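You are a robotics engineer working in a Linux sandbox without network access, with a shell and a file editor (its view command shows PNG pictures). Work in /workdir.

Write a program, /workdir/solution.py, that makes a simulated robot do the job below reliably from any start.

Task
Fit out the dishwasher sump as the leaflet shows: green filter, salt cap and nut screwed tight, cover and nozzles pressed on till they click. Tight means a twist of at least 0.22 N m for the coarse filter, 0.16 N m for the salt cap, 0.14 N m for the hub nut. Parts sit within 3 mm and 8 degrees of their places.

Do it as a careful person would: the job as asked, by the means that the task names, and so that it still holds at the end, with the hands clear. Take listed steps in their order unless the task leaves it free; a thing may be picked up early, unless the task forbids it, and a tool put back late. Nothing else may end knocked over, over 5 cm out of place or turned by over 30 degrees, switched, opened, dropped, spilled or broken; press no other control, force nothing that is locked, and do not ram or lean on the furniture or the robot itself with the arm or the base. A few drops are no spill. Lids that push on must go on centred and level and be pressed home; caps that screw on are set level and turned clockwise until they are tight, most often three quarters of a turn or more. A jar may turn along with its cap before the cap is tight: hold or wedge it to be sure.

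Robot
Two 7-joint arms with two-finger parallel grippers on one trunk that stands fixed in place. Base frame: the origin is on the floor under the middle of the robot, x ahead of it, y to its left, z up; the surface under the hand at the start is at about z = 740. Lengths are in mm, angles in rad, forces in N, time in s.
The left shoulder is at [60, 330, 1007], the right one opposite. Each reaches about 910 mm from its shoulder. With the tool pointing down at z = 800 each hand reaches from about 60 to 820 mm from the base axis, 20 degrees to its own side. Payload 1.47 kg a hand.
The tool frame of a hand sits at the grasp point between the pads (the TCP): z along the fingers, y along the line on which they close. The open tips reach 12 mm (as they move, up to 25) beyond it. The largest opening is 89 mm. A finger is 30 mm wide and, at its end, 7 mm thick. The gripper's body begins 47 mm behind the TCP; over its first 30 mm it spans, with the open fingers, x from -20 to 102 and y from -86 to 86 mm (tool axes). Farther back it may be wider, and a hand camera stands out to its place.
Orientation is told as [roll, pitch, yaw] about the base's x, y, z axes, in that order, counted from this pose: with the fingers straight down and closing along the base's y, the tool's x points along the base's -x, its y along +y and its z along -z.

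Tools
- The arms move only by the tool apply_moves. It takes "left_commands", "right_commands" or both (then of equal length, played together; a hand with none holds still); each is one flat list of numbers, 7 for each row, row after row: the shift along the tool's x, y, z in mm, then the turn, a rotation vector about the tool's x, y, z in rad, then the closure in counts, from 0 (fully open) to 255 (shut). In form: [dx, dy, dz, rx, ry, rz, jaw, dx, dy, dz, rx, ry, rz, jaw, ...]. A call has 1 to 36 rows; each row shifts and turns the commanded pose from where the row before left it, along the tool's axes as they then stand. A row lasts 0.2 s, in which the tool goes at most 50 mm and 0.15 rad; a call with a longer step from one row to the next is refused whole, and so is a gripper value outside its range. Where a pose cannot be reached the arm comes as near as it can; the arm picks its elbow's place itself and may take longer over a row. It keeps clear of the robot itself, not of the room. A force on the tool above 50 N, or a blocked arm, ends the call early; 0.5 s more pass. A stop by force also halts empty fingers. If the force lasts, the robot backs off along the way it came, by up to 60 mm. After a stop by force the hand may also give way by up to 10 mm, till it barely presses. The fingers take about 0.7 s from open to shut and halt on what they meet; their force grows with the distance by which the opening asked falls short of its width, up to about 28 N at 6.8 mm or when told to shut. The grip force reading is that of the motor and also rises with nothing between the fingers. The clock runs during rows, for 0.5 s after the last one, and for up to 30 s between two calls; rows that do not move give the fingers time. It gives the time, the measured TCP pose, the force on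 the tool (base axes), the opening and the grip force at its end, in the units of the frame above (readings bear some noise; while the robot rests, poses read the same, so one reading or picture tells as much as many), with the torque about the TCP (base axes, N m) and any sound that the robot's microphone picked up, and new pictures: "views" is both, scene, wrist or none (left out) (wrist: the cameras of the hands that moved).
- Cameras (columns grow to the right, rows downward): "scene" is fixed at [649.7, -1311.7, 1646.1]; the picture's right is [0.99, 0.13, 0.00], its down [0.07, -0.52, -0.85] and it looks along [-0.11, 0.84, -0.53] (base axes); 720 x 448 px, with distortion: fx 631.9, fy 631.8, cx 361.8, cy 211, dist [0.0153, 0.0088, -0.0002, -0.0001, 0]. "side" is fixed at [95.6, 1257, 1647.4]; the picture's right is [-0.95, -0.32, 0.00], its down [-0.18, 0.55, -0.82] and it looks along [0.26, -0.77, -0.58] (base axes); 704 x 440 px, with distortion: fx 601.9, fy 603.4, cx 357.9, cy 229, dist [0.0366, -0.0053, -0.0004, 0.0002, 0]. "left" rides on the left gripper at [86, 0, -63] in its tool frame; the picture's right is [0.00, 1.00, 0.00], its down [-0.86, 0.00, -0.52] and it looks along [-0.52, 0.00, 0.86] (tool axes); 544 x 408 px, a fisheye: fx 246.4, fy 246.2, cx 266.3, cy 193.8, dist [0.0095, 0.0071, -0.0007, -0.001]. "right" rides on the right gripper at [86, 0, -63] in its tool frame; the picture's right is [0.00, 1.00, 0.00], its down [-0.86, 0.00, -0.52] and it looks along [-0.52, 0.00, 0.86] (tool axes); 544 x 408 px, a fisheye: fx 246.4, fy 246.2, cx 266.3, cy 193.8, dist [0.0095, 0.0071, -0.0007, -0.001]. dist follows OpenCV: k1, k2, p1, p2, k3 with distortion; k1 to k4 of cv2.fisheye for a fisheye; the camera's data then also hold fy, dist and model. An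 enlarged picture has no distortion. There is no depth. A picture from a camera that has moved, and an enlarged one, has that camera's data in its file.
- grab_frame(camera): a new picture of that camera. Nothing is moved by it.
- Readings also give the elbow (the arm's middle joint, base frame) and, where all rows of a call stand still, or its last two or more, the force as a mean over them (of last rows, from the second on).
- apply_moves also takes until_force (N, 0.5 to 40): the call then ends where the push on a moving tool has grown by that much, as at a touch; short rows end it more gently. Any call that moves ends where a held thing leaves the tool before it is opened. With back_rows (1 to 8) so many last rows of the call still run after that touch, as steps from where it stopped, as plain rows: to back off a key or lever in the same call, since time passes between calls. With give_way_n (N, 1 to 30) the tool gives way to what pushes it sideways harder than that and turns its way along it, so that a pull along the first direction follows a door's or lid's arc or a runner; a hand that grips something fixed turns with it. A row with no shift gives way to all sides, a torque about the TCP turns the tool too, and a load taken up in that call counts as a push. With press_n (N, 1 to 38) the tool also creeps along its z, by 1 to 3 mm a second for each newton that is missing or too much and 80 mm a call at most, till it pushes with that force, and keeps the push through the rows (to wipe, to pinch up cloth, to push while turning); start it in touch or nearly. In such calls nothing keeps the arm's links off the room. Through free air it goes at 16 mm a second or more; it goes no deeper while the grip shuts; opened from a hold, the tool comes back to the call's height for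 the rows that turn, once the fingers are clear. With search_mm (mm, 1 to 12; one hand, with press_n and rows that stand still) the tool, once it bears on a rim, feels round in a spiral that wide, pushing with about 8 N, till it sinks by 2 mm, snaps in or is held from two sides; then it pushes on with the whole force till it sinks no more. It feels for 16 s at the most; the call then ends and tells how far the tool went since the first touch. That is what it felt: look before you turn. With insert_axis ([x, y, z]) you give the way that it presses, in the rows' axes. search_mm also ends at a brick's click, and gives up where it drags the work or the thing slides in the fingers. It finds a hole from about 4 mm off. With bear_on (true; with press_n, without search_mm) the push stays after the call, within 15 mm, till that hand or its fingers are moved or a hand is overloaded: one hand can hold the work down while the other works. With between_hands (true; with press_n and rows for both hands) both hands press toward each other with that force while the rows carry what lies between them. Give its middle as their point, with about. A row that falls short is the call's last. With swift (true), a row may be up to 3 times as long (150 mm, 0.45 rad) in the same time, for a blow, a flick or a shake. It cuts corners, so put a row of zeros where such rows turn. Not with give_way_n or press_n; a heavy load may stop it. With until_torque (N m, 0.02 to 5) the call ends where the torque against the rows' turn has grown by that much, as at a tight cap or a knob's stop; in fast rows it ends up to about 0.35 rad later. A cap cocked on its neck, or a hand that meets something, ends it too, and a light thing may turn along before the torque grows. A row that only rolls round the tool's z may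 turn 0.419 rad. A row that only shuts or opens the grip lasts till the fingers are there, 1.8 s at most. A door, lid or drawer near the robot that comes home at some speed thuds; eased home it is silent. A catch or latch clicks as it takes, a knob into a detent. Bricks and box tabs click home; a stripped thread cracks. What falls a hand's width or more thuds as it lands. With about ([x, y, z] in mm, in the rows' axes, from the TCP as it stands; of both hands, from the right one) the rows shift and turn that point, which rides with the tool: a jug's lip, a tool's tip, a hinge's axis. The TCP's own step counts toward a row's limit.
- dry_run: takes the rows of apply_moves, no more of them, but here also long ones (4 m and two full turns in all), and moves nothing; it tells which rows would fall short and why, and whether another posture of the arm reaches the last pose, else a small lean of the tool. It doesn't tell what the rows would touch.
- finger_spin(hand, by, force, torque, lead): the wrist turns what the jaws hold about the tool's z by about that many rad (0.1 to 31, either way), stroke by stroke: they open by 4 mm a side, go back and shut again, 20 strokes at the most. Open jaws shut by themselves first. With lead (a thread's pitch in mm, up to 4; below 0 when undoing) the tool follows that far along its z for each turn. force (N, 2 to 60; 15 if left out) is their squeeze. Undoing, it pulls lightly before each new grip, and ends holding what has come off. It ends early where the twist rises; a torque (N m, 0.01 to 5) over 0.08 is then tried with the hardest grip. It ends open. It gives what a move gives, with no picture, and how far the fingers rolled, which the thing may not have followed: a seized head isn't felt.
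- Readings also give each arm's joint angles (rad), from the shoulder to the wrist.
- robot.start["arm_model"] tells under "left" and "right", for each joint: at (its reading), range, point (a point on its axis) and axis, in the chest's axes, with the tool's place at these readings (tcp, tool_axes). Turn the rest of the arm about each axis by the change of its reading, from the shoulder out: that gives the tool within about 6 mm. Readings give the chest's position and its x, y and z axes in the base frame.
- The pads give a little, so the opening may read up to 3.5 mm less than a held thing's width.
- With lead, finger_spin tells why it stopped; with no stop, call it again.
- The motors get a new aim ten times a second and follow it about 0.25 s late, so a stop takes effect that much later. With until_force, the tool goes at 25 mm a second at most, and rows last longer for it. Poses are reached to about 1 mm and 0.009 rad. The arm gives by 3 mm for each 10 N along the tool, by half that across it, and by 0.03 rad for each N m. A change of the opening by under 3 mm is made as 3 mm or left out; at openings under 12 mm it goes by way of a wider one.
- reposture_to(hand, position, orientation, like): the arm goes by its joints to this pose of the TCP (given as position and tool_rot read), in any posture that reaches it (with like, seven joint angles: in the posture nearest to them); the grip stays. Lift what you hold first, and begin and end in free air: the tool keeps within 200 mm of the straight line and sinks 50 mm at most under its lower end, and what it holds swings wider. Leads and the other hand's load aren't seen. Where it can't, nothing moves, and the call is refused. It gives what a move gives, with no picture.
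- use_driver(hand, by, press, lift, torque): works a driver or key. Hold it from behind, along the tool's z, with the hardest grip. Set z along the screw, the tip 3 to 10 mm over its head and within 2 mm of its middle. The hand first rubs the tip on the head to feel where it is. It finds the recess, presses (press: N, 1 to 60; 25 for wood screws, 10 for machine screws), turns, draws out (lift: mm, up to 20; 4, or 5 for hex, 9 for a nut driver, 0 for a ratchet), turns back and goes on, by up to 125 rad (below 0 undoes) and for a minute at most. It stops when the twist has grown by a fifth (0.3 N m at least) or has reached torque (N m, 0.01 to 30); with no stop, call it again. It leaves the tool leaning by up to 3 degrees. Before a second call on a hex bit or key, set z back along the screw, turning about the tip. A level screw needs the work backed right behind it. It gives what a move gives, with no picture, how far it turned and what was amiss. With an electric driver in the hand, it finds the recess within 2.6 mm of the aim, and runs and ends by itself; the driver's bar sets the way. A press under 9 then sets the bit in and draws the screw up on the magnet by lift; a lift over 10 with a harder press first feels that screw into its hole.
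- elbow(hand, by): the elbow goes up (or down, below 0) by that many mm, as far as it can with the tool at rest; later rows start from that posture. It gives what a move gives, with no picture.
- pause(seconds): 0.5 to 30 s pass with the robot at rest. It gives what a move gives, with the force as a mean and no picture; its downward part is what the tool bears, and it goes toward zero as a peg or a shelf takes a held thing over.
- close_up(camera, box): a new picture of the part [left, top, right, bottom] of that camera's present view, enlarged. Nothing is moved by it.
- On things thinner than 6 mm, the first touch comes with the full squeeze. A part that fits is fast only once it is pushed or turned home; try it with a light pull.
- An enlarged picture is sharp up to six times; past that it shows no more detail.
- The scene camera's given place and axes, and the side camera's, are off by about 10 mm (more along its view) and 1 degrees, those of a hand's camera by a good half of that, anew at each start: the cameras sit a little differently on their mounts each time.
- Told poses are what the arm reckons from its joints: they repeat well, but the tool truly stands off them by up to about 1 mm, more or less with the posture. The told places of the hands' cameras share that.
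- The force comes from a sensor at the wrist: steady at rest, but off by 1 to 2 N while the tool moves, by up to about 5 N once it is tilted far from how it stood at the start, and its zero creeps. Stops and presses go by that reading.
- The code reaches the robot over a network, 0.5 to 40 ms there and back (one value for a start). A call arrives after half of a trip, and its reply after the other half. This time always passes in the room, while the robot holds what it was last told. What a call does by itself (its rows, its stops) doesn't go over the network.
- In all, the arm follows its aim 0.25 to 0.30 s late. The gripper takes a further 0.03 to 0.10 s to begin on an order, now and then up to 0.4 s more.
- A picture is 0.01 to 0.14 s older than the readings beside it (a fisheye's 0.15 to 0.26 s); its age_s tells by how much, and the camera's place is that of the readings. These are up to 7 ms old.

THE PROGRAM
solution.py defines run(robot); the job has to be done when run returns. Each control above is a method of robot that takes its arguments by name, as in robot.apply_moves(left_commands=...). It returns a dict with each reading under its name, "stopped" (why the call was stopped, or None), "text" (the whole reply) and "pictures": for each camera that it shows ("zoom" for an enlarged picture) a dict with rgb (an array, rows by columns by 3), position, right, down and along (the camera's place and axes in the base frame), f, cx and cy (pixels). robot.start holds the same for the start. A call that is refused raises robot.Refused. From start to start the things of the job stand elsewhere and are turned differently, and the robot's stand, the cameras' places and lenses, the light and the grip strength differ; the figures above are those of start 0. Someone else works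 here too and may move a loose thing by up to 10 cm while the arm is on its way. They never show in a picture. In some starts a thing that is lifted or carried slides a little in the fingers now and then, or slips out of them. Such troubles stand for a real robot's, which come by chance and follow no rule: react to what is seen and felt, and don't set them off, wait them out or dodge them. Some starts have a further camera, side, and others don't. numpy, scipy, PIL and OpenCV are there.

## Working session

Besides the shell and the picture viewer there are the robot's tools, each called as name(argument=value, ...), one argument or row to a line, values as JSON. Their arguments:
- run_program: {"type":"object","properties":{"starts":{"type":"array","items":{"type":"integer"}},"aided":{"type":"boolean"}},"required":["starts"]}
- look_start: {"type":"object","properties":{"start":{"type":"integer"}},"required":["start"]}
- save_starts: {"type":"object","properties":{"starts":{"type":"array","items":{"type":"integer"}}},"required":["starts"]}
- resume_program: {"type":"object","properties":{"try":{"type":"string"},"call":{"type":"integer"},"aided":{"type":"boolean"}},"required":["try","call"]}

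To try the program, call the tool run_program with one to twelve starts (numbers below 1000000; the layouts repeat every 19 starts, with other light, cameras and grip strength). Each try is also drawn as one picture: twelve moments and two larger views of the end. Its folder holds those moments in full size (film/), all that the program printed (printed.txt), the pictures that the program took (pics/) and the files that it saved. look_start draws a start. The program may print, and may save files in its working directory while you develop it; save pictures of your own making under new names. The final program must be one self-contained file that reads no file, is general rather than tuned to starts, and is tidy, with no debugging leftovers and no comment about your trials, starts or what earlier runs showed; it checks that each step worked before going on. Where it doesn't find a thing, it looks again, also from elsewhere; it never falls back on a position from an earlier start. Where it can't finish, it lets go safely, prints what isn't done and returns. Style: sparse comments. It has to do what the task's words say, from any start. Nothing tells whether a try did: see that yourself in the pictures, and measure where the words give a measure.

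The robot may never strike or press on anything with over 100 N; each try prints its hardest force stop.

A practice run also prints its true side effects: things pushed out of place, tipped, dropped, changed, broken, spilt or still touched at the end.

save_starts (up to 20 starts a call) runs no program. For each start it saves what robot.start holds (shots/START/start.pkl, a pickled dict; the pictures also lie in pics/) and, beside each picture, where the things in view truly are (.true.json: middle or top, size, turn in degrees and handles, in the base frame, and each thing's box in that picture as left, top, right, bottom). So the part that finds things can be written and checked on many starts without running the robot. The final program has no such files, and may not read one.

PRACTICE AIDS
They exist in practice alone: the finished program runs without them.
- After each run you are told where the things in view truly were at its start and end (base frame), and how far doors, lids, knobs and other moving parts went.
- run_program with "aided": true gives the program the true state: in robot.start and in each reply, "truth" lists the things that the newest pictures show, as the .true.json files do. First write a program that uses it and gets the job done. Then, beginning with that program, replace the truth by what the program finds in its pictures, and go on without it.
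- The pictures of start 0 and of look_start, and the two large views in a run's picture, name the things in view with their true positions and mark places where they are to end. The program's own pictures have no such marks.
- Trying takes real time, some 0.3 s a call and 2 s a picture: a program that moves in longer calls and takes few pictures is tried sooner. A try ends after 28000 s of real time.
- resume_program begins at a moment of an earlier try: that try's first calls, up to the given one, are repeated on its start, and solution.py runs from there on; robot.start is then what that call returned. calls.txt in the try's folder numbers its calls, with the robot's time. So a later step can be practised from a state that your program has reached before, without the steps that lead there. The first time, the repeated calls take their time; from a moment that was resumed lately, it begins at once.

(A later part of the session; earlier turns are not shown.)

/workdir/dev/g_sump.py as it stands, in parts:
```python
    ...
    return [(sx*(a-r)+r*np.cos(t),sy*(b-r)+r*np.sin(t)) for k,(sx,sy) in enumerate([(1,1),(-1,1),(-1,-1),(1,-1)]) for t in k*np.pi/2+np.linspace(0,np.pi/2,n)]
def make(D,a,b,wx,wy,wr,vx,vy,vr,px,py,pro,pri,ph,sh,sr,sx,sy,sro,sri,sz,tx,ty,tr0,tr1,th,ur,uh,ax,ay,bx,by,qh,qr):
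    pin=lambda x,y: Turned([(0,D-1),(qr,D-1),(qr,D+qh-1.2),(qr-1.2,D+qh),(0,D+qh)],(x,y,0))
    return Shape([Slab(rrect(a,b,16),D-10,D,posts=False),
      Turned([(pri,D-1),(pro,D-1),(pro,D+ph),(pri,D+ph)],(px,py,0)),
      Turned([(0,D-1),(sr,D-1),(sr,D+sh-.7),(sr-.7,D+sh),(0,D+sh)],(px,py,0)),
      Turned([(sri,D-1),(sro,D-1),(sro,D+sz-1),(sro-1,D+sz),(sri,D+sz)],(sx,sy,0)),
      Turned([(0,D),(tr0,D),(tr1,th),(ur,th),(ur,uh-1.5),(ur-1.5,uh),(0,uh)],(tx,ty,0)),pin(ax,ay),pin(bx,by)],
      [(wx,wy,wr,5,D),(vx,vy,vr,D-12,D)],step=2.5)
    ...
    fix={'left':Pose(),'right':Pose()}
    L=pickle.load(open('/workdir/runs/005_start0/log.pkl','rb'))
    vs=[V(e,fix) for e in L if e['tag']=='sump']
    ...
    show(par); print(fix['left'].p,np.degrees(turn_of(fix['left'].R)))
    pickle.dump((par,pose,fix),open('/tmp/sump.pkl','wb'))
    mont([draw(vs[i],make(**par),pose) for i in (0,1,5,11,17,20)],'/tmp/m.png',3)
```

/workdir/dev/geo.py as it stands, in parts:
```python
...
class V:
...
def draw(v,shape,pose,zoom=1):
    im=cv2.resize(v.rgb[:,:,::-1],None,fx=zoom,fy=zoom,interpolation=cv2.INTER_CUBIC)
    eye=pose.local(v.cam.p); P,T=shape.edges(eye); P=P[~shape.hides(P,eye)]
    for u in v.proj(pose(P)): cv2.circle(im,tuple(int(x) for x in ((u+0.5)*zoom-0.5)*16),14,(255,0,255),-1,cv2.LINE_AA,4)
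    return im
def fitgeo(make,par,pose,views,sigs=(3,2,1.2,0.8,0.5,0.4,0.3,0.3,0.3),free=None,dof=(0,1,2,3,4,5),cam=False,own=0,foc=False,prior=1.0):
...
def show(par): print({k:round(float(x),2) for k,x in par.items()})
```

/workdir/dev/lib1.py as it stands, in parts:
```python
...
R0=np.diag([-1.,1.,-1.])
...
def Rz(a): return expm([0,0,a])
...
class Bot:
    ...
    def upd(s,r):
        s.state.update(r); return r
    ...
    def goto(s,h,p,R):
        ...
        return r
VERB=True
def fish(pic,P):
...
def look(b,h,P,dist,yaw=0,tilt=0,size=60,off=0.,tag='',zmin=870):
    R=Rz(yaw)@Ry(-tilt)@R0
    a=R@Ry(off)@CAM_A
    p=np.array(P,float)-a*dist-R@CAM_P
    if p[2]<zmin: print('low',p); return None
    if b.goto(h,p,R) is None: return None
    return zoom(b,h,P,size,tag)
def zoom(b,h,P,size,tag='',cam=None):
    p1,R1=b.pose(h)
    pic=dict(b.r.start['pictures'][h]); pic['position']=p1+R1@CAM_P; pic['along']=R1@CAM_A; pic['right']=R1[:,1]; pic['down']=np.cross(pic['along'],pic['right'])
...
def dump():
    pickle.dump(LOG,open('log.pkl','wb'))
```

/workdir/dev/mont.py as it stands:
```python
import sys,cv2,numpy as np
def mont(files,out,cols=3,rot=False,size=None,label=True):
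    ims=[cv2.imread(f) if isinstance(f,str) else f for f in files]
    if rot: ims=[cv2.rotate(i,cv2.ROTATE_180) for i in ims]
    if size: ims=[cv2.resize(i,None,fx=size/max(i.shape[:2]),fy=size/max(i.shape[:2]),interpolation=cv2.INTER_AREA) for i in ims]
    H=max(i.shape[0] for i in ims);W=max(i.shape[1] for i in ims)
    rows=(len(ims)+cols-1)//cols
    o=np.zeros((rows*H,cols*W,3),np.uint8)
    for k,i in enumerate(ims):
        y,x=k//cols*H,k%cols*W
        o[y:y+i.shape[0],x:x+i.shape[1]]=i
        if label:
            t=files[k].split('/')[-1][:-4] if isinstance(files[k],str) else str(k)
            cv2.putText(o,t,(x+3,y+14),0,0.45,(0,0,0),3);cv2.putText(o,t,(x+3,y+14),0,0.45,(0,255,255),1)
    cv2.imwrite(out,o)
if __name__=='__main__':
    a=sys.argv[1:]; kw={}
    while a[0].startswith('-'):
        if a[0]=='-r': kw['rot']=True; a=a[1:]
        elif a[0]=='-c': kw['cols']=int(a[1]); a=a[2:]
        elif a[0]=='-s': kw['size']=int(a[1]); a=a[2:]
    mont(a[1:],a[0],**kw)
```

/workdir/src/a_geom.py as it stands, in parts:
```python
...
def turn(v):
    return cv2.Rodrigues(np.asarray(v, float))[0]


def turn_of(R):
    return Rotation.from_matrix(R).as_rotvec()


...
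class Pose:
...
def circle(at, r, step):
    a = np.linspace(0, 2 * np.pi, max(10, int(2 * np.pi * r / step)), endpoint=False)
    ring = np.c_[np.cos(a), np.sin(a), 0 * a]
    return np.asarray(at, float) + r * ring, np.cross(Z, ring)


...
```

View /tmp/m.png

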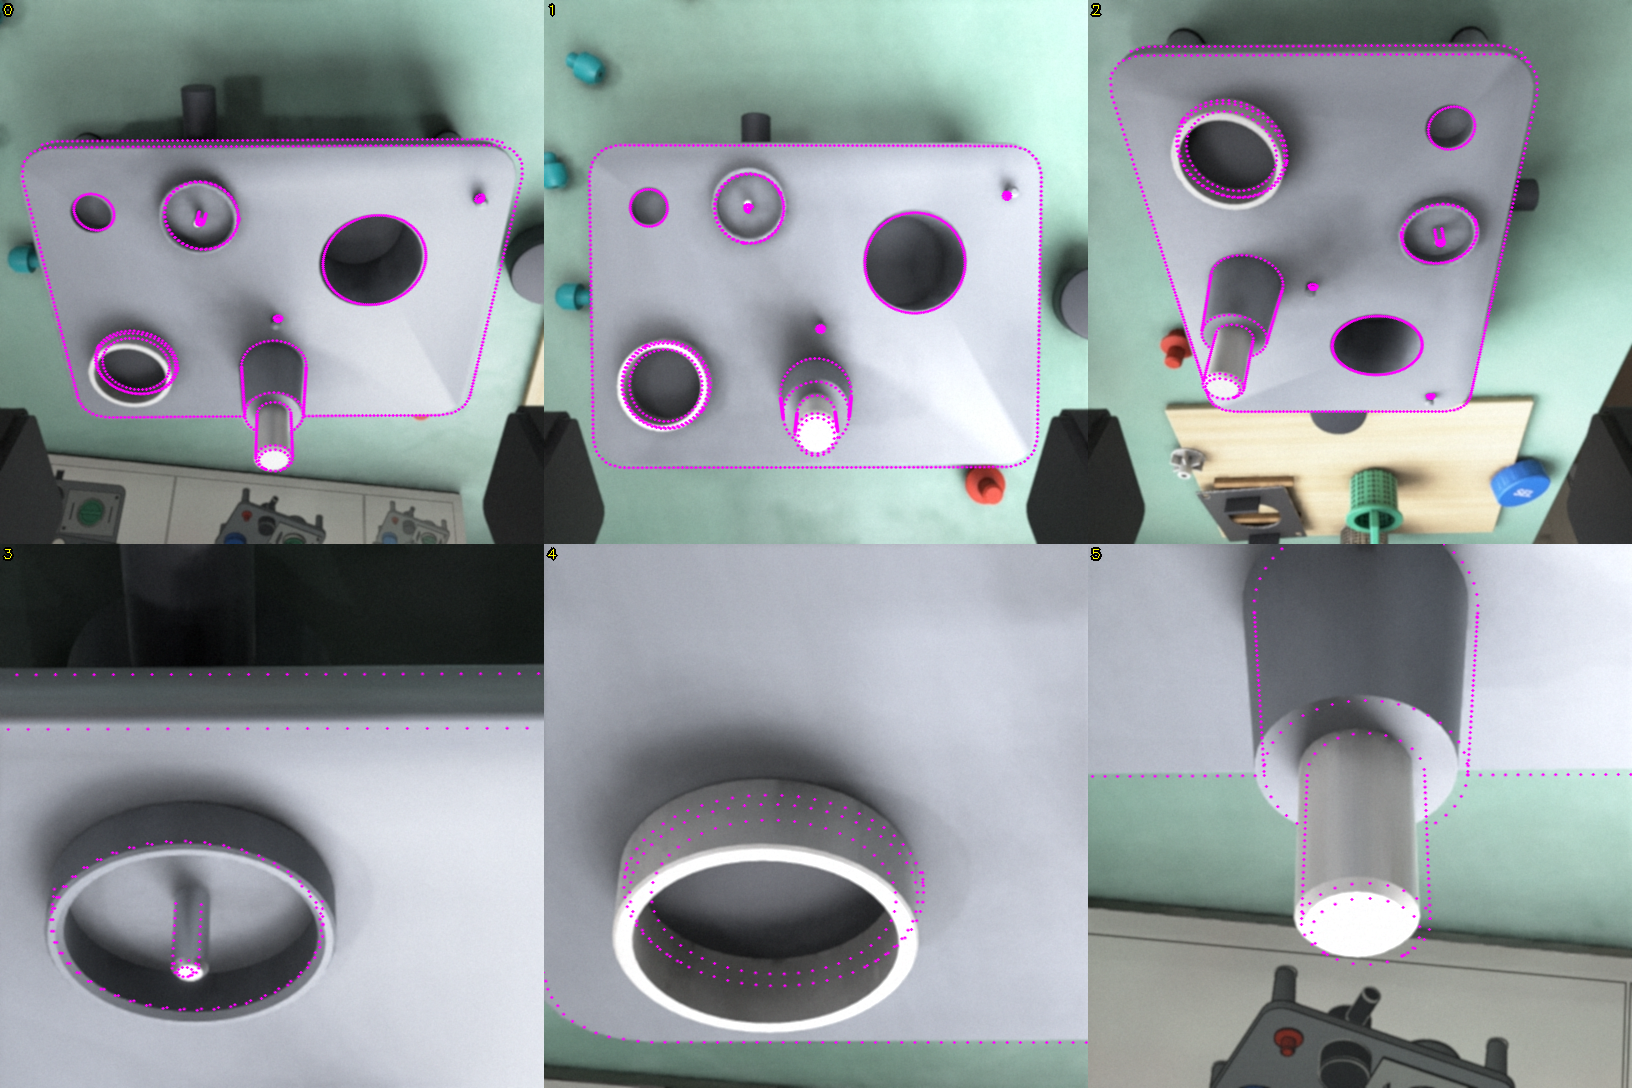

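```bash
cd /workdir; cat > /tmp/t.py <<'E'
from geo import *
class Circs:
    def __init__(s,cs):
        s.P,s.T=(np.concatenate(x) for x in zip(*[circle((x,y,z),r,r/8) for x,y,z,r in cs])); s.centre=np.zeros(3)
    def edges(s,eye): return s.P,s.T
    def hides(s,P,eye): return np.zeros(len(P),bool)
def make(D,wx,wy,wr,vx,vy,vr,tx,ty,uh,ur): return Circs([(wx,wy,D,wr),(vx,vy,D,vr),(tx,ty,uh,ur)])
par=dict(D=56,wx=-55,wy=-25,wr=27.8,vx=92,vy=-55,vr=10.4,tx=0,ty=47,uh=131,ur=7.5)
fix={'left':Pose(),'right':Pose()}
L=pickle.load(open('/workdir/runs/005_start0/log.pkl','rb'))
vs=[V(e,fix) for e in L if e['tag']=='sump']
pose=Pose((528.5,111,740),turn(-np.pi/2*Z))
par,pose=fitgeo(make,par,pose,vs[:11],sigs=(5,4,3,3,2,2,2,1,1,1),dof=(),cam=True,prior=0.002,free=['D','wx','wy','vx','vy','tx','ty','uh'])
show(par); print(fix['left'].p,np.degrees(turn_of(fix['left'].R)))
par,pose=fitgeo(make,par,pose,vs,sigs=(2,2,1.5,1,1,1,.7,.7,.5,.5,.5,.5),dof=(),cam=True,prior=0.002)
show(par); print(fix['left'].p,np.degrees(turn_of(fix['left'].R)))
par,pose=fitgeo(make,par,pose,vs,sigs=(.5,.5,.5,.5),dof=(),cam=True,prior=0.002,foc=True)
show(par); print(fix['left'].p,np.degrees(turn_of(fix['left'].R)),fix['leftf'])
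par,pose=fitgeo(make,par,pose,vs,sigs=(.5,.5,.5,.3,.3,.3),dof=(),cam=True,prior=0.002,foc=True,own=0.3)
show(par); print(fix['left'].p,np.degrees(turn_of(fix['left'].R)),fix['leftf'])
for v in vs: print(v.own(v.tool.p)-v.tool.p,np.degrees(turn_of(v.own.R)))
pickle.dump((par,pose,fix,[v.own for v in vs]),open('/tmp/sump.pkl','wb'))
mont([draw(vs[i],make(**par),pose) for i in (0,5,20)],'/tmp/m.png',3)
E
./py /tmp/t.py
```

```text
score 0.766 rms 0.537 pose [528.5 111.  740. ] axis [-0. -0.  1.] yaw -90.00
{'D': 59.35, 'wx': -54.36, 'wy': -25.33, 'wr': 27.8, 'vx': 91.8, 'vy': -55.12, 'vr': 10.4, 'tx': 0.39, 'ty': 47.75, 'uh': 130.08, 'ur': 7.5}
[ 1.95 -1.47  0.58] [ 0.61 -0.06  0.18]
score 0.358 rms 0.327 pose [528.5 111.  740. ] axis [-0. -0.  1.] yaw -90.00
{'D': 59.51, 'wx': -55.12, 'wy': -25.45, 'wr': 28.18, 'vx': 92.43, 'vy': -55.97, 'vr': 10.33, 'tx': 0.43, 'ty': 48.28, 'uh': 129.38, 'ur': 8.71}
[ 0.28 -1.12 -2.45] [0.68 0.23 0.4 ]
score 0.359 rms 0.326 pose [528.5 111.  740. ] axis [-0. -0.  1.] yaw -90.00
{'D': 59.55, 'wx': -55.13, 'wy': -25.46, 'wr': 28.18, 'vx': 92.44, 'vy': -55.98, 'vr': 10.33, 'tx': 0.43, 'ty': 48.22, 'uh': 129.4, 'ur': 8.7}
[ 0.31 -1.07 -1.14] [0.69 0.23 0.4 ] 0.995034779010174
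score 0.425 rms 0.139 pose [528.5 111.  740. ] axis [-0. -0.  1.] yaw -90.00
{'D': 59.06, 'wx': -54.92, 'wy': -25.58, 'wr': 28.11, 'vx': 92.57, 'vy': -55.61, 'vr': 10.29, 'tx': 0.42, 'ty': 47.71, 'uh': 128.78, 'ur': 9.03}
[ 0.18 -1.    2.13] [0.75 0.28 0.28] 0.985790548719428
[-0.51  1.02  0.04] [0.08 0.04 0.02]
[ 0.69 -0.16  0.05] [-0.01 -0.05  0.  ]
[-0.11  0.21 -0.35] [-0.02  0.03  0.04]
[ 0.1  -0.21 -0.17] [-0.03 -0.01 -0.  ]
[ 0.07 -0.43 -0.29] [-0.01 -0.   -0.07]
[-0.9   0.31  0.53] [ 0.03  0.05 -0.  ]
[-0.11  0.12 -0.17] [0.   0.01 0.  ]
[0.17 0.23 0.06] [0.02 0.01 0.02]
[0.13 0.12 0.3 ] [ 0.01 -0.   -0.04]
[0.03 0.07 0.01] [-0.02 -0.01  0.1 ]
[-0.52 -0.31  0.27] [-0.03  0.02 -0.04]
[0. 0. 0.] [0. 0. 0.]
[0. 0. 0.] [0. 0. 0.]
[0. 0. 0.] [0. 0. 0.]
[ 0.29 -0.31  0.28] [-0.01 -0.02 -0.01]
[ 0.33 -0.09 -0.09] [-0.   -0.01  0.  ]
[ 0.11 -0.19 -0.11] [-0.01 -0.01  0.  ]
[0. 0. 0.] [0. 0. 0.]
[0. 0. 0.] [0. 0. 0.]
[0. 0. 0.] [0. 0. 0.]
[-0.09 -0.04 -0.12] [-0.    0.01 -0.  ]
[0.26 0.13 0.02] [ 0.01 -0.01  0.  ]
[-0.3   0.02  0.2 ] [-0.    0.01 -0.  ]
[-0.04 -0.12 -0.19] [-0.01  0.01 -0.  ]
[ 0.1  -0.28 -0.23] [-0.01 -0.   -0.  ]
[ 0.29 -0.09 -0.03] [-0.   -0.01  0.  ]
```

View /tmp/m.png

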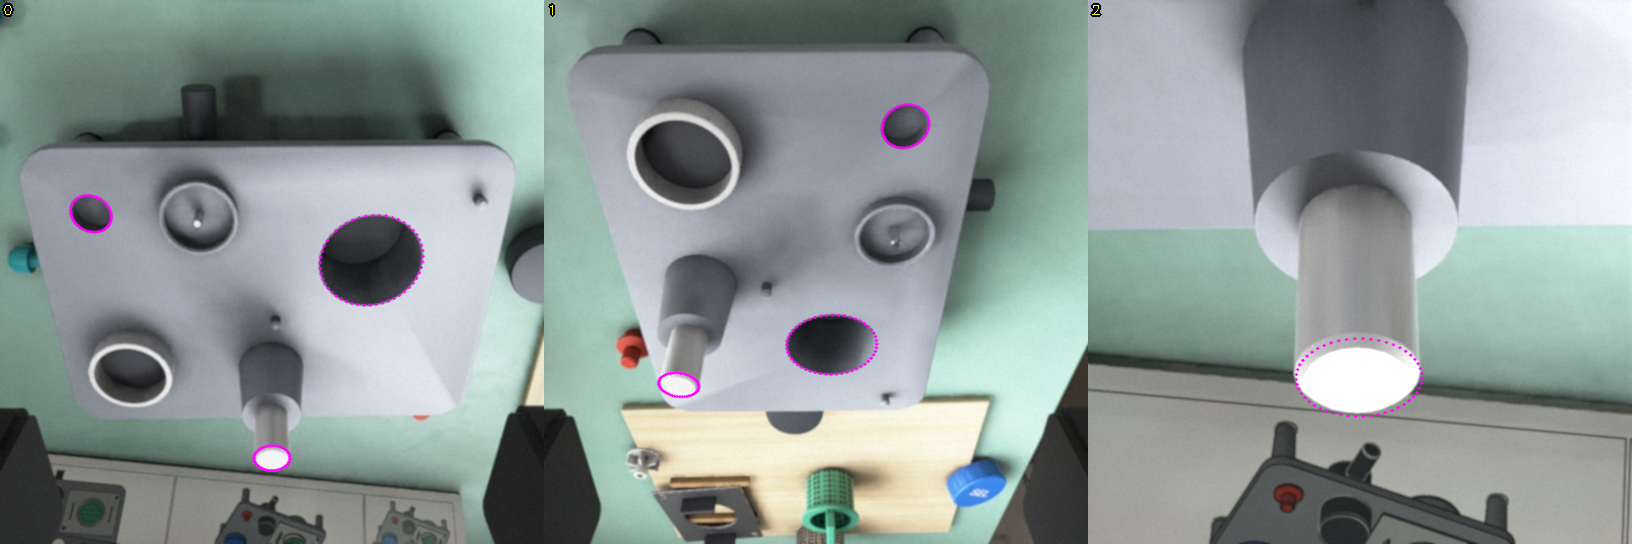

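```bash
cd /workdir; sed -i 's/s.tool=Pose(e\[.p.\],Rc@MOUNT.R.T)/s.tool=Pose(z["position"],Rc)@MOUNT.inv()/' dev/geo.py; sed -i 's/vs,sigs=(2,2,1.5,1,1,1,.7,.7,.5,.5,.5,.5)/vs,sigs=(1.5,1,1,1,.7,.7,.5,.5,.5,.5)/; s/,foc=True,own/,own/; s/,foc=True//' /tmp/t.py; ./py /tmp/t.py | head -22;  ./py - <<'E'
from geo import *
fix={'left':Pose(),'right':Pose()}
for f in ('005','006'):
  L=pickle.load(open(f'/workdir/runs/{f}_start0/log.pkl','rb'))
  for e in L[:12] if f=='005' else L[33:45]:
    v=V(e,fix); print(e['h'],e['p'],v.tool.p-e['p'])
E
```

```text
score 0.759 rms 0.557 pose [528.5 111.  740. ] axis [-0. -0.  1.] yaw -90.00
{'D': 59.31, 'wx': -55.33, 'wy': -24.22, 'wr': 27.8, 'vx': 90.78, 'vy': -54.53, 'vr': 10.4, 'tx': -0.27, 'ty': 48.61, 'uh': 130.15, 'ur': 7.5}
[ 2.02 -1.42  0.95] [ 0.63 -0.08  0.37]
score 0.354 rms 0.329 pose [528.5 111.  740. ] axis [-0. -0.  1.] yaw -90.00
{'D': 59.97, 'wx': -56.0, 'wy': -24.58, 'wr': 28.17, 'vx': 91.56, 'vy': -54.99, 'vr': 10.33, 'tx': -0.54, 'ty': 49.25, 'uh': 130.19, 'ur': 8.53}
[ 0.07 -1.22 -2.28] [0.63 0.27 0.36]
score 0.355 rms 0.328 pose [528.5 111.  740. ] axis [-0. -0.  1.] yaw -90.00
{'D': 60.02, 'wx': -56.0, 'wy': -24.59, 'wr': 28.17, 'vx': 91.56, 'vy': -54.99, 'vr': 10.33, 'tx': -0.56, 'ty': 49.23, 'uh': 130.17, 'ur': 8.55}
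[ 0.11 -1.2  -2.32] [0.63 0.26 0.36] 1.0
score 0.379 rms 0.173 pose [528.5 111.  740. ] axis [-0. -0.  1.] yaw -90.00
{'D': 59.37, 'wx': -55.75, 'wy': -24.66, 'wr': 28.1, 'vx': 91.6, 'vy': -54.63, 'vr': 10.3, 'tx': -0.6, 'ty': 49.23, 'uh': 129.15, 'ur': 8.62}
[ 0.43 -1.77 -1.28] [0.57 0.21 0.24] 1.0
[-0.36  0.75  0.07] [0.05 0.03 0.02]
[ 0.64 -0.01  0.32] [ 0.   -0.04 -0.01]
[-0.24  0.22 -0.21] [-0.01  0.02  0.03]
[ 0.19 -0.36 -0.09] [-0.04 -0.01  0.  ]
[-0.25 -0.57 -0.12] [-0.05  0.02 -0.06]
[-0.48  0.67  0.42] [ 0.05  0.04 -0.01]
[ 0.01  0.1  -0.08] [ 0.   -0.01 -0.01]
[-0.05  0.02  0.01] [-0.    0.    0.02]
[-0.03  0.12  0.23] [-0.01  0.01 -0.02]
[ 0.19 -0.18  0.06] [-0.01 -0.01  0.07]
left [446.7 109.6 993.1] [0.44 1.39 0.42]
left [ 547.4  110.1 1003.4] [0.76 0.78 0.32]
left [391.6 109.7 964.9] [0.59 0.98 0.55]
left [467.4  60.5 994. ] [0.67 1.05 0.31]
left [ 514.6  101.6 1006.1] [1.24 0.99 0.56]
left [515.6   4.3 975.9] [0.41 0.11 0.45]
left [ 521.5  104.7 1005.9] [0.75 0.63 0.52]
left [518.6 109.9 986.5] [1.16 1.08 0.5 ]
left [526.1 129.6 985.1] [1.19 1.06 0.33]
left [481.8 110.4 983.8] [0.62 0.97 0.34]
left [515.5 179.5 994.3] [0.92 0.81 0.28]
left [398.9  84.9 909.9] [0.58 0.92 0.43]
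right [445.6 111.6 993.5] [-1.25  0.35  1.27]
right [391.8 109.9 964.9] [-1.26  0.87  1.01]
right [467.2 158.9 993.5] [-1.07  1.16  1.18]
right [ 515.3  118.3 1005.8] [-1.22  1.28  1.04]
right [ 521.4  115.9 1005.7] [-0.88  0.91  0.95]
right [518.9 109.8 985.9] [-1.43  0.67  1.12]
right [515.5  40.8 994.4] [-1.14  0.78  0.98]
right [514.6 -69.6 980.7] [-1.46  0.35  1.11]
right [ 449.5 -297.   852.1] [-1.08  0.83  0.96]
right [ 518.5 -160.5  860. ] [-1.38  1.1   0.96]
right [ 543.5 -265.9  858.3] [-1.02  0.71  0.61]
right [ 523.8 -217.9  863.4] [-1.01  0.87  0.94]
```

```bash
cd /workdir; python3 - <<'E'
s=open('dev/lib1.py').read()
s=s.replace("    if b.goto(h,p,R) is None: return None\n","    if b.goto(h,p,R) is None: return None\n    p0=b.pose(h)[0]; b.upd(b.r.pause(seconds=1.0)); p1=b.pose(h)[0]\n    if VERB2: b.upd(b.r.pause(seconds=1.0)); print(p0-p,p1-p0,b.pose(h)[0]-p1)\n")
s=s.replace("VERB=True","VERB=False;VERB2=False")
open('dev/lib1.py','w').write(s)
E
cat dev/lib1.py > solution.py; cat >> solution.py <<'E'
def run(robot):
    global VERB2
    b=Bot(robot)
    b.goto('right',[300,-400,1050],R0@Rz(0.5))
    S=np.array([528.,110,810])
    for h,sg in (('left',1),('right',-1)):
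        VERB2=h=='left'
        for yaw,tilt,d in [(0,0,300),(0,-0.35,300),(0,0.3,300),(0.8,0,300),(1.57,-0.3,300),(1.57,0.1,300),(2.4,-0.3,300),(3.14,-0.3,280),(4.2,-0.2,280),(3.14,0,280),(-1.57,0,300)]:
            look(b,h,S,d,yaw*sg,tilt,135,tag='sump')
        for P,size in [((474,72,808),32),((473,19,800),22),((571,28,810),36),((577,111,850),40),((504,167,800),70)]:
            for yaw,tilt in [(0,0.2),(1.57,-0.45),(3.4,0.0)]:
                look(b,h,P,210,yaw*sg,tilt,size,tag='sump')
        b.goto(h,[300,400*sg,1050],R0@Rz(-0.5*sg))
    dump()
E
```

```text
(no output)
```

run_program(
  starts=[0],
)

```text
start 0: the program ran to its end; ended at 253 s after 173 calls; force stops 0; side effects: none; picture: runs/007_start0/film.png
truly, at the start (base frame, mm): dishwasher sump middle [515.0, 110.0, 805.0], turned -90.0 degrees; pump impeller middle [676.0, 383.0, 758.0], turned 147.0 degrees; check valve middle [649.0, 221.0, 754.0], turned 51.0 degrees; sieve plate middle [626.0, 493.0, 764.0], turned -82.0 degrees; fine filter middle [508.0, 548.0, 778.0], turned -13.0 degrees; bearing ring middle [524.0, -235.0, 757.0], turned -94.0 degrees; spare spray arm middle [539.0, -348.0, 756.0], turned 16.0 degrees; pump cover middle [529.0, 288.0, 757.0], turned 19.0 degrees; coarse filter middle [499.0, 429.0, 778.0], turned -89.0 degrees; salt cap middle [351.0, 430.0, 756.0], turned 144.0 degrees; hub nut middle [650.0, -142.0, 756.0], turned -112.0 degrees; orange nozzle middle [352.0, -96.0, 749.0], turned 29.0 degrees; teal nozzle middle [444.0, -60.0, 749.0], turned 103.0 degrees; teal nozzle middle [526.0, -45.0, 749.0], turned -3.0 degrees; teal nozzle middle [498.0, -159.0, 757.0], turned -150.0 degrees; teal nozzle middle [378.0, -37.0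, 749.0], turned 153.0 degrees
truly, at the end (base frame, mm): dishwasher sump middle [515.0, 110.0, 805.0], turned -90.0 degrees; pump impeller middle [676.0, 383.0, 758.0], turned 147.0 degrees; check valve middle [649.0, 221.0, 754.0], turned 51.0 degrees; sieve plate middle [626.0, 493.0, 764.0], turned -82.0 degrees; fine filter middle [508.0, 548.0, 778.0], turned -13.0 degrees; bearing ring middle [524.0, -235.0, 757.0], turned -94.0 degrees; spare spray arm middle [539.0, -348.0, 756.0], turned 16.0 degrees; pump cover middle [529.0, 288.0, 757.0], turned 19.0 degrees; coarse filter middle [499.0, 429.0, 778.0], turned -89.0 degrees; salt cap middle [351.0, 430.0, 756.0], turned 144.0 degrees; hub nut middle [650.0, -142.0, 756.0], turned -112.0 degrees; orange nozzle middle [352.0, -96.0, 749.0], turned 29.0 degrees; teal nozzle middle [444.0, -60.0, 749.0], turned 103.0 degrees; teal nozzle middle [526.0, -45.0, 749.0], turned -3.0 degrees; teal nozzle middle [498.0, -159.0, 757.0], turned -150.0 degrees; teal nozzle middle [378.0, -37.0, 749.0], turned 153.0 degrees
[ 0.35 -0.3  -0.09] [-0.2  0.4  0.2] [0. 0. 0.]
[-0.215  0.    -0.578] [0.3 0.2 0.4] [0. 0. 0.]
[-0.231 -0.3    0.046] [ 0.2  0.3 -0.1] [0. 0. 0.]
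[ 0.538 -0.338  0.61 ] [-0.6  0.4 -0.7] [0. 0. 0.]
[ 0.407  0.272 -0.206] [-0.2 -0.3  0. ] [-0.1  0.   0. ]
[-0.03  -0.038  0.062] [0.  0.1 0.1] [0. 0. 0.]
[-0.221  0.19   0.094] [ 0.1 -0.1 -0.1] [0. 0. 0.]
[ 0.636 -0.294  0.008] [0.1 0.1 0. ] [0. 0. 0.]
[-0.249  0.134  0.014] [ 0.1 -0.1  0.1] [0. 0. 0.]
[-0.12   0.193 -0.464] [-0.1  0.1  0.3] [0. 0. 0.]
[-0.345  0.05  -0.49 ] [0.1 0.  0.4] [0. 0. 0.]
[-0.074 -0.3   -0.431] [0.1 0.1 0.1] [0. 0. 0.]
[ 0.076  0.115 -0.064] [-0.2 -0.3  0.2] [0. 0. 0.]
[ 0.081  0.159 -0.323] [-0.1 -0.1  0.2] [0. 0. 0.]
[ 0.126 -0.2    0.269] [ 0.1  0.3 -0.1] [0. 0. 0.]
[-0.024  0.115  0.236] [-0.3 -0.2 -0.1] [0. 0. 0.]
[-0.019  0.059 -0.023] [-0.1 -0.2  0. ] [ 0.   0.  -0.1]
[-0.174  0.6    0.669] [-0.1 -0.1 -0.2] [0. 0. 0.]
[-0.224 -0.085 -0.064] [-0.1  0.   0. ] [0. 0. 0.]
[-0.119 -0.241 -0.423] [-0.1  0.   0.3] [0. 0. 0.]
[-0.374  0.2    0.169] [ 0.1  0.1 -0.1] [0. 0. 0.]
[0.376 0.515 0.036] [-0.3 -0.8  0. ] [-0.1  0.  -0.1]
[ 0.381 -0.341 -0.023] [-0.2  0.1  0.1] [0. 0. 0.]
[-0.174 -0.4    0.069] [0.2 0.  0. ] [0. 0. 0.]
[ 0.076 -0.185  0.136] [ 0.   0.  -0.1] [0. 0. 0.]
[-0.119 -0.241 -0.223] [-0.1  0.1  0. ] [-0.1  0.   0. ]
no ik right [ 530.  110. 1016.]
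no ik right [528. 198. 996.]
no ik right [587. 110. 987.]
no ik right [599. 105. 967.]
```

```bash
cd /workdir; cat > /tmp/t.py <<'E'
from geo import *
import g_sump
par=dict(D=60,a=123,b=88,wx=-55,wy=-25,wr=28,vx=92,vy=-55,vr=10.3,px=38,py=-55,pro=21,pri=18.5,ph=9,sh=16,sr=2.5,sx=82,sy=42,sro=25,sri=21,sz=13,tx=0,ty=48,tr0=21,tr1=16,th=99,ur=8.7,uh=131,ax=-105,ay=-62,bx=-3,by=12,qh=9,qr=3)
fix={'left':Pose((0.3,-1.5,-1.5),turn(np.radians([.6,.22,.3]))),'right':Pose()}
L=pickle.load(open('/workdir/runs/007_start0/log.pkl','rb'))
vs=[V(e,fix) for e in L if e['h']=='left']
pose=Pose((528.7,111.5,740),turn(-np.pi/2*Z))
make=g_sump.make
par,pose=fitgeo(make,par,pose,vs,sigs=(2,2,1.5,1.5,1,1),dof=(0,1,5),cam=True,free=['px','py','sx','sy','ax','ay','bx','by','tx','ty'],prior=0.05)
show(par); print(fix['left'].p,np.degrees(turn_of(fix['left'].R)))
par,pose=fitgeo(make,par,pose,vs,sigs=(1,1,.7,.7,.5,.5,.5,.4,.4,.4),dof=(0,1,5),cam=True,prior=0.05)
show(par); print(fix['left'].p,np.degrees(turn_of(fix['left'].R)))
pickle.dump((par,pose,fix),open('/tmp/sump.pkl','wb'))
mont([draw(vs[i],make(**par),pose) for i in (0,5,11,17,20,23)],'/tmp/m.png',3)
par,pose=fitgeo(make,par,pose,vs,sigs=(.4,.4,.3,.3,.3),dof=(0,1,5),cam=True,prior=0.05,own=0.3)
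show(par); print(fix['left'].p,np.degrees(turn_of(fix['left'].R)))
print(np.array([np.r_[v.own(v.e['P'])-v.e['P']] for v in vs]).T)
E
./py /tmp/t.py
```

```text
score 0.353 rms 0.598 pose [528.67 111.5  740.  ] axis [-0. -0.  1.] yaw -90.01
{'D': 60.0, 'a': 123.0, 'b': 88.0, 'wx': -55.0, 'wy': -25.0, 'wr': 28.0, 'vx': 92.0, 'vy': -55.0, 'vr': 10.3, 'px': 36.66, 'py': -54.58, 'pro': 21.0, 'pri': 18.5, 'ph': 9.0, 'sh': 16.0, 'sr': 2.5, 'sx': 81.38, 'sy': 41.89, 'sro': 25.0, 'sri': 21.0, 'sz': 13.0, 'tx': 0.0, 'ty': 47.73, 'tr0': 21.0, 'tr1': 16.0, 'th': 99.0, 'ur': 8.7, 'uh': 131.0, 'ax': -104.81, 'ay': -62.64, 'bx': -3.54, 'by': 11.95, 'qh': 9.0, 'qr': 3.0}
[ 0.38 -0.69  1.88] [0.7  0.2  0.29]
score 0.323 rms 0.244 pose [528.86 111.69 740.  ] axis [-0. -0.  1.] yaw -89.99
{'D': 59.43, 'a': 124.58, 'b': 89.75, 'wx': -54.9, 'wy': -25.24, 'wr': 28.06, 'vx': 92.18, 'vy': -55.19, 'vr': 10.26, 'px': 36.68, 'py': -55.21, 'pro': 19.94, 'pri': 19.14, 'ph': 7.73, 'sh': 13.64, 'sr': 2.05, 'sx': 82.14, 'sy': 41.85, 'sro': 24.23, 'sri': 20.53, 'sz': 14.51, 'tx': 0.23, 'ty': 47.84, 'tr0': 19.85, 'tr1': 15.97, 'th': 99.59, 'ur': 9.05, 'uh': 130.76, 'ax': -105.43, 'ay': -64.06, 'bx': -2.96, 'by': 11.87, 'qh': 7.78, 'qr': 2.77}
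[ 0.45 -1.1  -0.85] [0.66 0.18 0.27]
score 0.330 rms 0.161 pose [528.77 111.59 740.  ] axis [-0. -0.  1.] yaw -89.85
{'D': 59.15, 'a': 124.62, 'b': 89.82, 'wx': -54.93, 'wy': -25.24, 'wr': 28.07, 'vx': 92.17, 'vy': -55.29, 'vr': 10.28, 'px': 36.13, 'py': -54.93, 'pro': 19.96, 'pri': 19.98, 'ph': 7.58, 'sh': 13.25, 'sr': 2.28, 'sx': 82.17, 'sy': 41.83, 'sro': 24.12, 'sri': 20.55, 'sz': 14.73, 'tx': 0.19, 'ty': 47.85, 'tr0': 19.87, 'tr1': 15.99, 'th': 99.27, 'ur': 9.07, 'uh': 130.49, 'ax': -105.38, 'ay': -64.37, 'bx': -2.95, 'by': 11.87, 'qh': 7.88, 'qr': 2.76}
[ 0.51 -1.25 -0.79] [0.66 0.18 0.16]
[[ 0.1   0.08 -0.11 -0.09 -0.33 -0.    0.02 -0.3  -0.24  0.26 -0.07 -0.1   0.14  0.13  0.03  0.06  0.11  0.27  0.15 -0.04 -0.02  0.1   0.08 -0.13 -0.14 -0.28]
 [-0.   -0.17  0.14  0.07 -0.1  -0.01 -0.01 -0.13 -0.11 -0.   -0.27  0.13  0.03  0.09  0.11 -0.15 -0.02 -0.09  0.03 -0.05  0.07  0.    0.17 -0.1  -0.23 -0.13]
 [-0.05  0.32 -0.29 -0.36  0.17 -0.1  -0.31  0.07  0.03  0.44 -0.07  0.11  0.14  0.13 -0.13 -0.13 -0.13  0.09 -0.06 -0.03 -0.08  0.12  0.24 -0.28 -0.06  0.18]]
```

View /tmp/m.png

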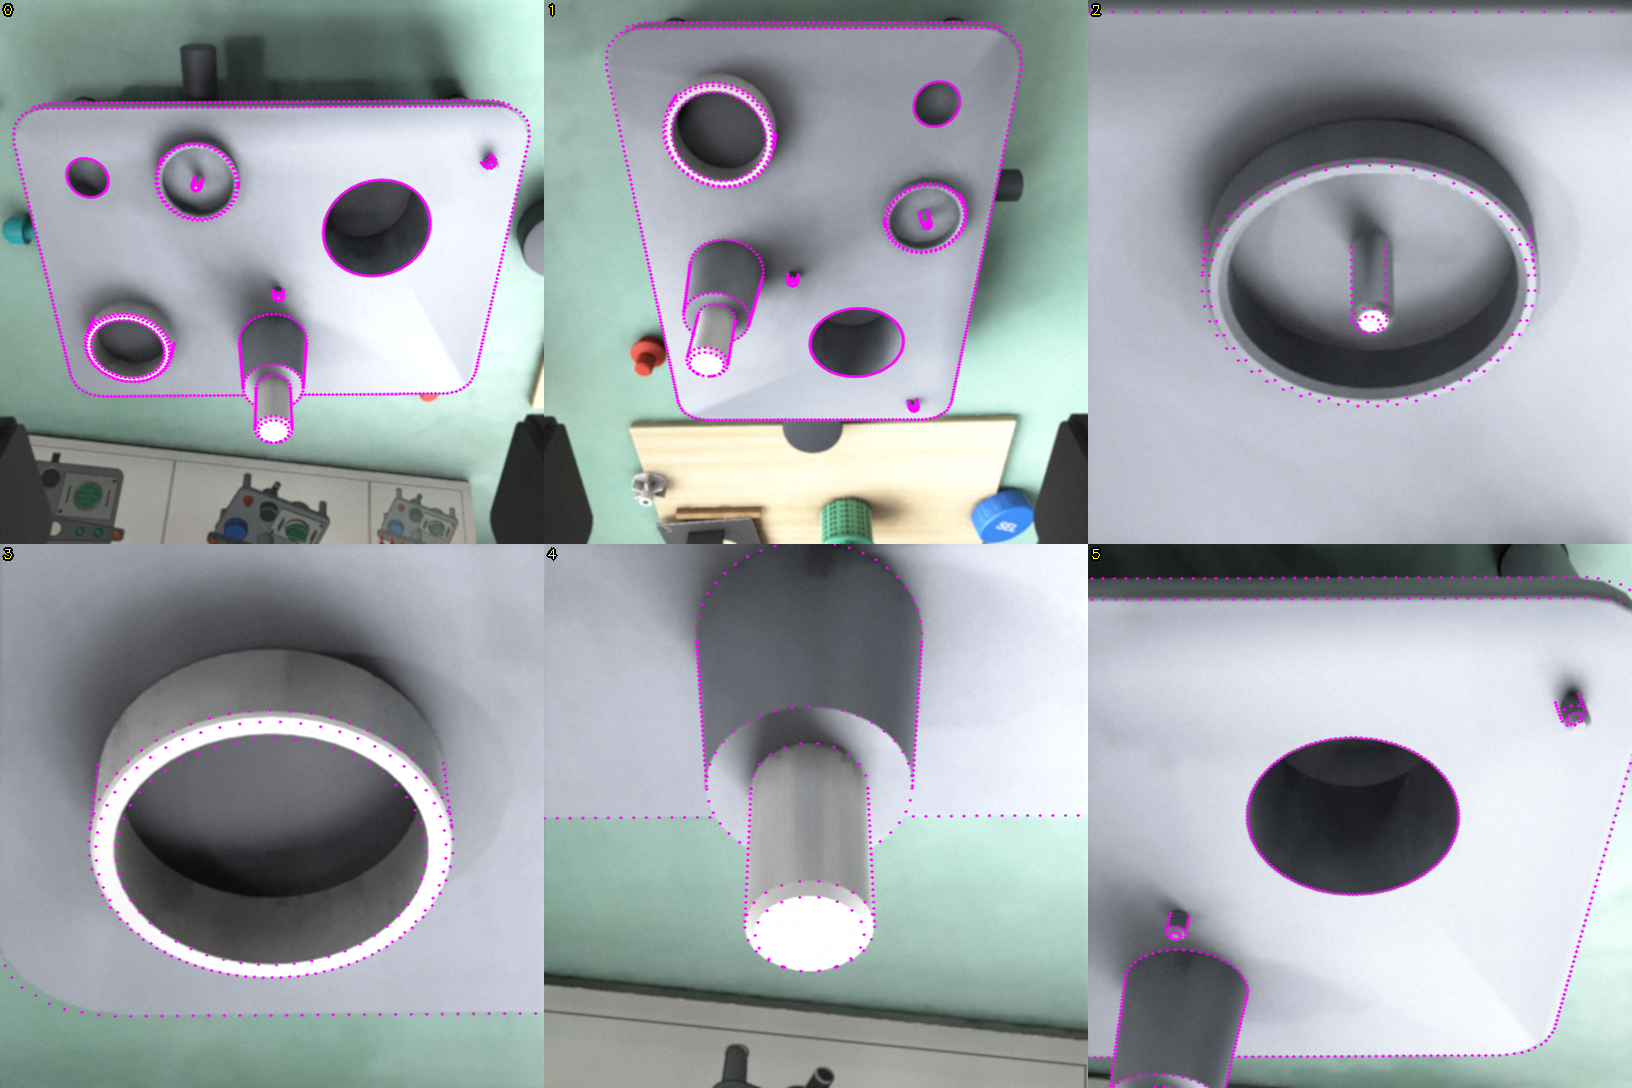

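```bash
cd /workdir; sed -i 's/D-1)/D)/g; s/rrect(a,b,16),D-10/rrect(a,b,cr,6),D-dt/; s/def make(D,a,b,/def make(D,a,b,cr,dt,/' dev/g_sump.py; cat > /tmp/t.py <<'E'
from geo import *
import g_sump
par=dict(D=59.5,a=124.6,b=89.7,cr=19,dt=8,wx=-55,wy=-25,wr=28,vx=92,vy=-55,vr=10.3,px=36,py=-55,pro=19.6,pri=17.2,ph=8,sh=14,sr=2.4,sx=82,sy=42,sro=24.3,sri=20.5,sz=14.5,tx=0,ty=48,tr0=20,tr1=16,th=99.5,ur=9,uh=130.6,ax=-107,ay=-62,bx=-3,by=12,qh=8,qr=2.8)
_,pose,fix=pickle.load(open('/tmp/sump.pkl','rb'))
L=pickle.load(open('/workdir/runs/007_start0/log.pkl','rb'))
vs=[V(e,fix) for e in L if e['h']=='left']
make=g_sump.make
par,pose=fitgeo(make,par,pose,vs,sigs=(.7,.7,.5,.5,.4,.4,.3,.3,.3,.25,.25),dof=(0,1,5),cam=True,prior=0.3,own=0.2)
show(par); print(fix['left'].p,np.degrees(turn_of(fix['left'].R)))
mont([draw(vs[i],make(**par),pose) for i in (11,12,23)],'/tmp/m.png',3)
vr=[V(e,fix) for e in L if e['h']=='right']
_,p2=fitgeo(make,par,pose+[-2,0,1],vr[:9],sigs=(5,4,3,3,2,2,1.5,1,1),dof=(0,1,2,5),cam=True,free=[])
print(fix['right'].p,np.degrees(turn_of(fix['right'].R)))
_,p2=fitgeo(make,par,p2,vr,sigs=(1,.7,.5,.5,.4,.4),dof=(0,1,2,5),cam=True,free=[])
print(fix['right'].p,np.degrees(turn_of(fix['right'].R)))
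par2,p2=fitgeo(make,par,p2,vr,sigs=(.5,.4,.4,.3,.3,.3),dof=(0,1,5),cam=True,prior=0.3,own=0.2)
show(par2);print(fix['right'].p,np.degrees(turn_of(fix['right'].R)))
print(np.array([np.r_[v.own(v.e['P'])-v.e['P']] for v in vr]).T)
pickle.dump(fix,open('/workdir/dev/fix0.pkl','wb'))
E
./py /tmp/t.py
```

```text
score 0.310 rms 0.150 pose [528.79 111.64 740.  ] axis [-0. -0.  1.] yaw -89.89
{'D': 59.25, 'a': 124.67, 'b': 89.84, 'cr': 20.03, 'dt': 10.23, 'wx': -54.93, 'wy': -25.26, 'wr': 28.07, 'vx': 92.18, 'vy': -55.29, 'vr': 10.27, 'px': 36.14, 'py': -54.97, 'pro': 19.98, 'pri': 17.49, 'ph': 7.15, 'sh': 12.92, 'sr': 2.44, 'sx': 82.24, 'sy': 41.86, 'sro': 24.08, 'sri': 20.72, 'sz': 14.64, 'tx': 0.2, 'ty': 47.85, 'tr0': 19.87, 'tr1': 15.99, 'th': 99.32, 'ur': 9.08, 'uh': 130.56, 'ax': -106.99, 'ay': -62.18, 'bx': -2.94, 'by': 11.88, 'qh': 7.9, 'qr': 2.85}
[ 0.52 -1.21 -0.89] [0.66 0.17 0.2 ]
score 0.733 rms 0.351 pose [525.99 110.92 741.99] axis [-0. -0.  1.] yaw -90.00
[1.81 0.11 2.47] [-0.29  0.08  0.49]
score 0.323 rms 0.226 pose [525.95 110.91 742.03] axis [-0. -0.  1.] yaw -89.97
[ 1.81 -0.22  2.49] [-0.35  0.09  0.47]
score 0.330 rms 0.144 pose [525.87 110.81 742.03] axis [-0. -0.  1.] yaw -89.96
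{'D': 59.35, 'a': 124.36, 'b': 89.67, 'cr': 19.75, 'dt': 10.11, 'wx': -54.93, 'wy': -25.19, 'wr': 28.21, 'vx': 91.98, 'vy': -55.26, 'vr': 10.4, 'px': 35.97, 'py': -55.02, 'pro': 19.87, 'pri': 17.49, 'ph': 7.08, 'sh': 12.93, 'sr': 2.44, 'sx': 82.06, 'sy': 41.81, 'sro': 24.02, 'sri': 20.85, 'sz': 14.54, 'tx': 0.09, 'ty': 47.74, 'tr0': 19.89, 'tr1': 15.96, 'th': 99.47, 'ur': 9.04, 'uh': 130.56, 'ax': -106.86, 'ay': -62.13, 'bx': -3.02, 'by': 11.84, 'qh': 8.05, 'qr': 2.88}
[ 1.7  -0.28  2.88] [-0.37  0.1   0.48]
[[-0.22  0.01 -0.33  0.09  0.06 -0.26 -0.33  0.02  0.13  0.22  0.1   0.01  0.08  0.01  0.09 -0.04  0.15  0.1   0.02 -0.11  0.03  0.01]
 [ 0.04  0.02 -0.11  0.16 -0.13  0.11  0.    0.07 -0.18  0.06  0.05 -0.12  0.11  0.22 -0.09 -0.22 -0.16 -0.06  0.09  0.09 -0.06 -0.08]
 [-0.17  0.07  0.03  0.23 -0.03  0.01 -0.06 -0.26  0.15  0.06 -0.02 -0.03 -0.04  0.02  0.03 -0.06 -0.17  0.07  0.04  0.1   0.13 -0.12]]
```

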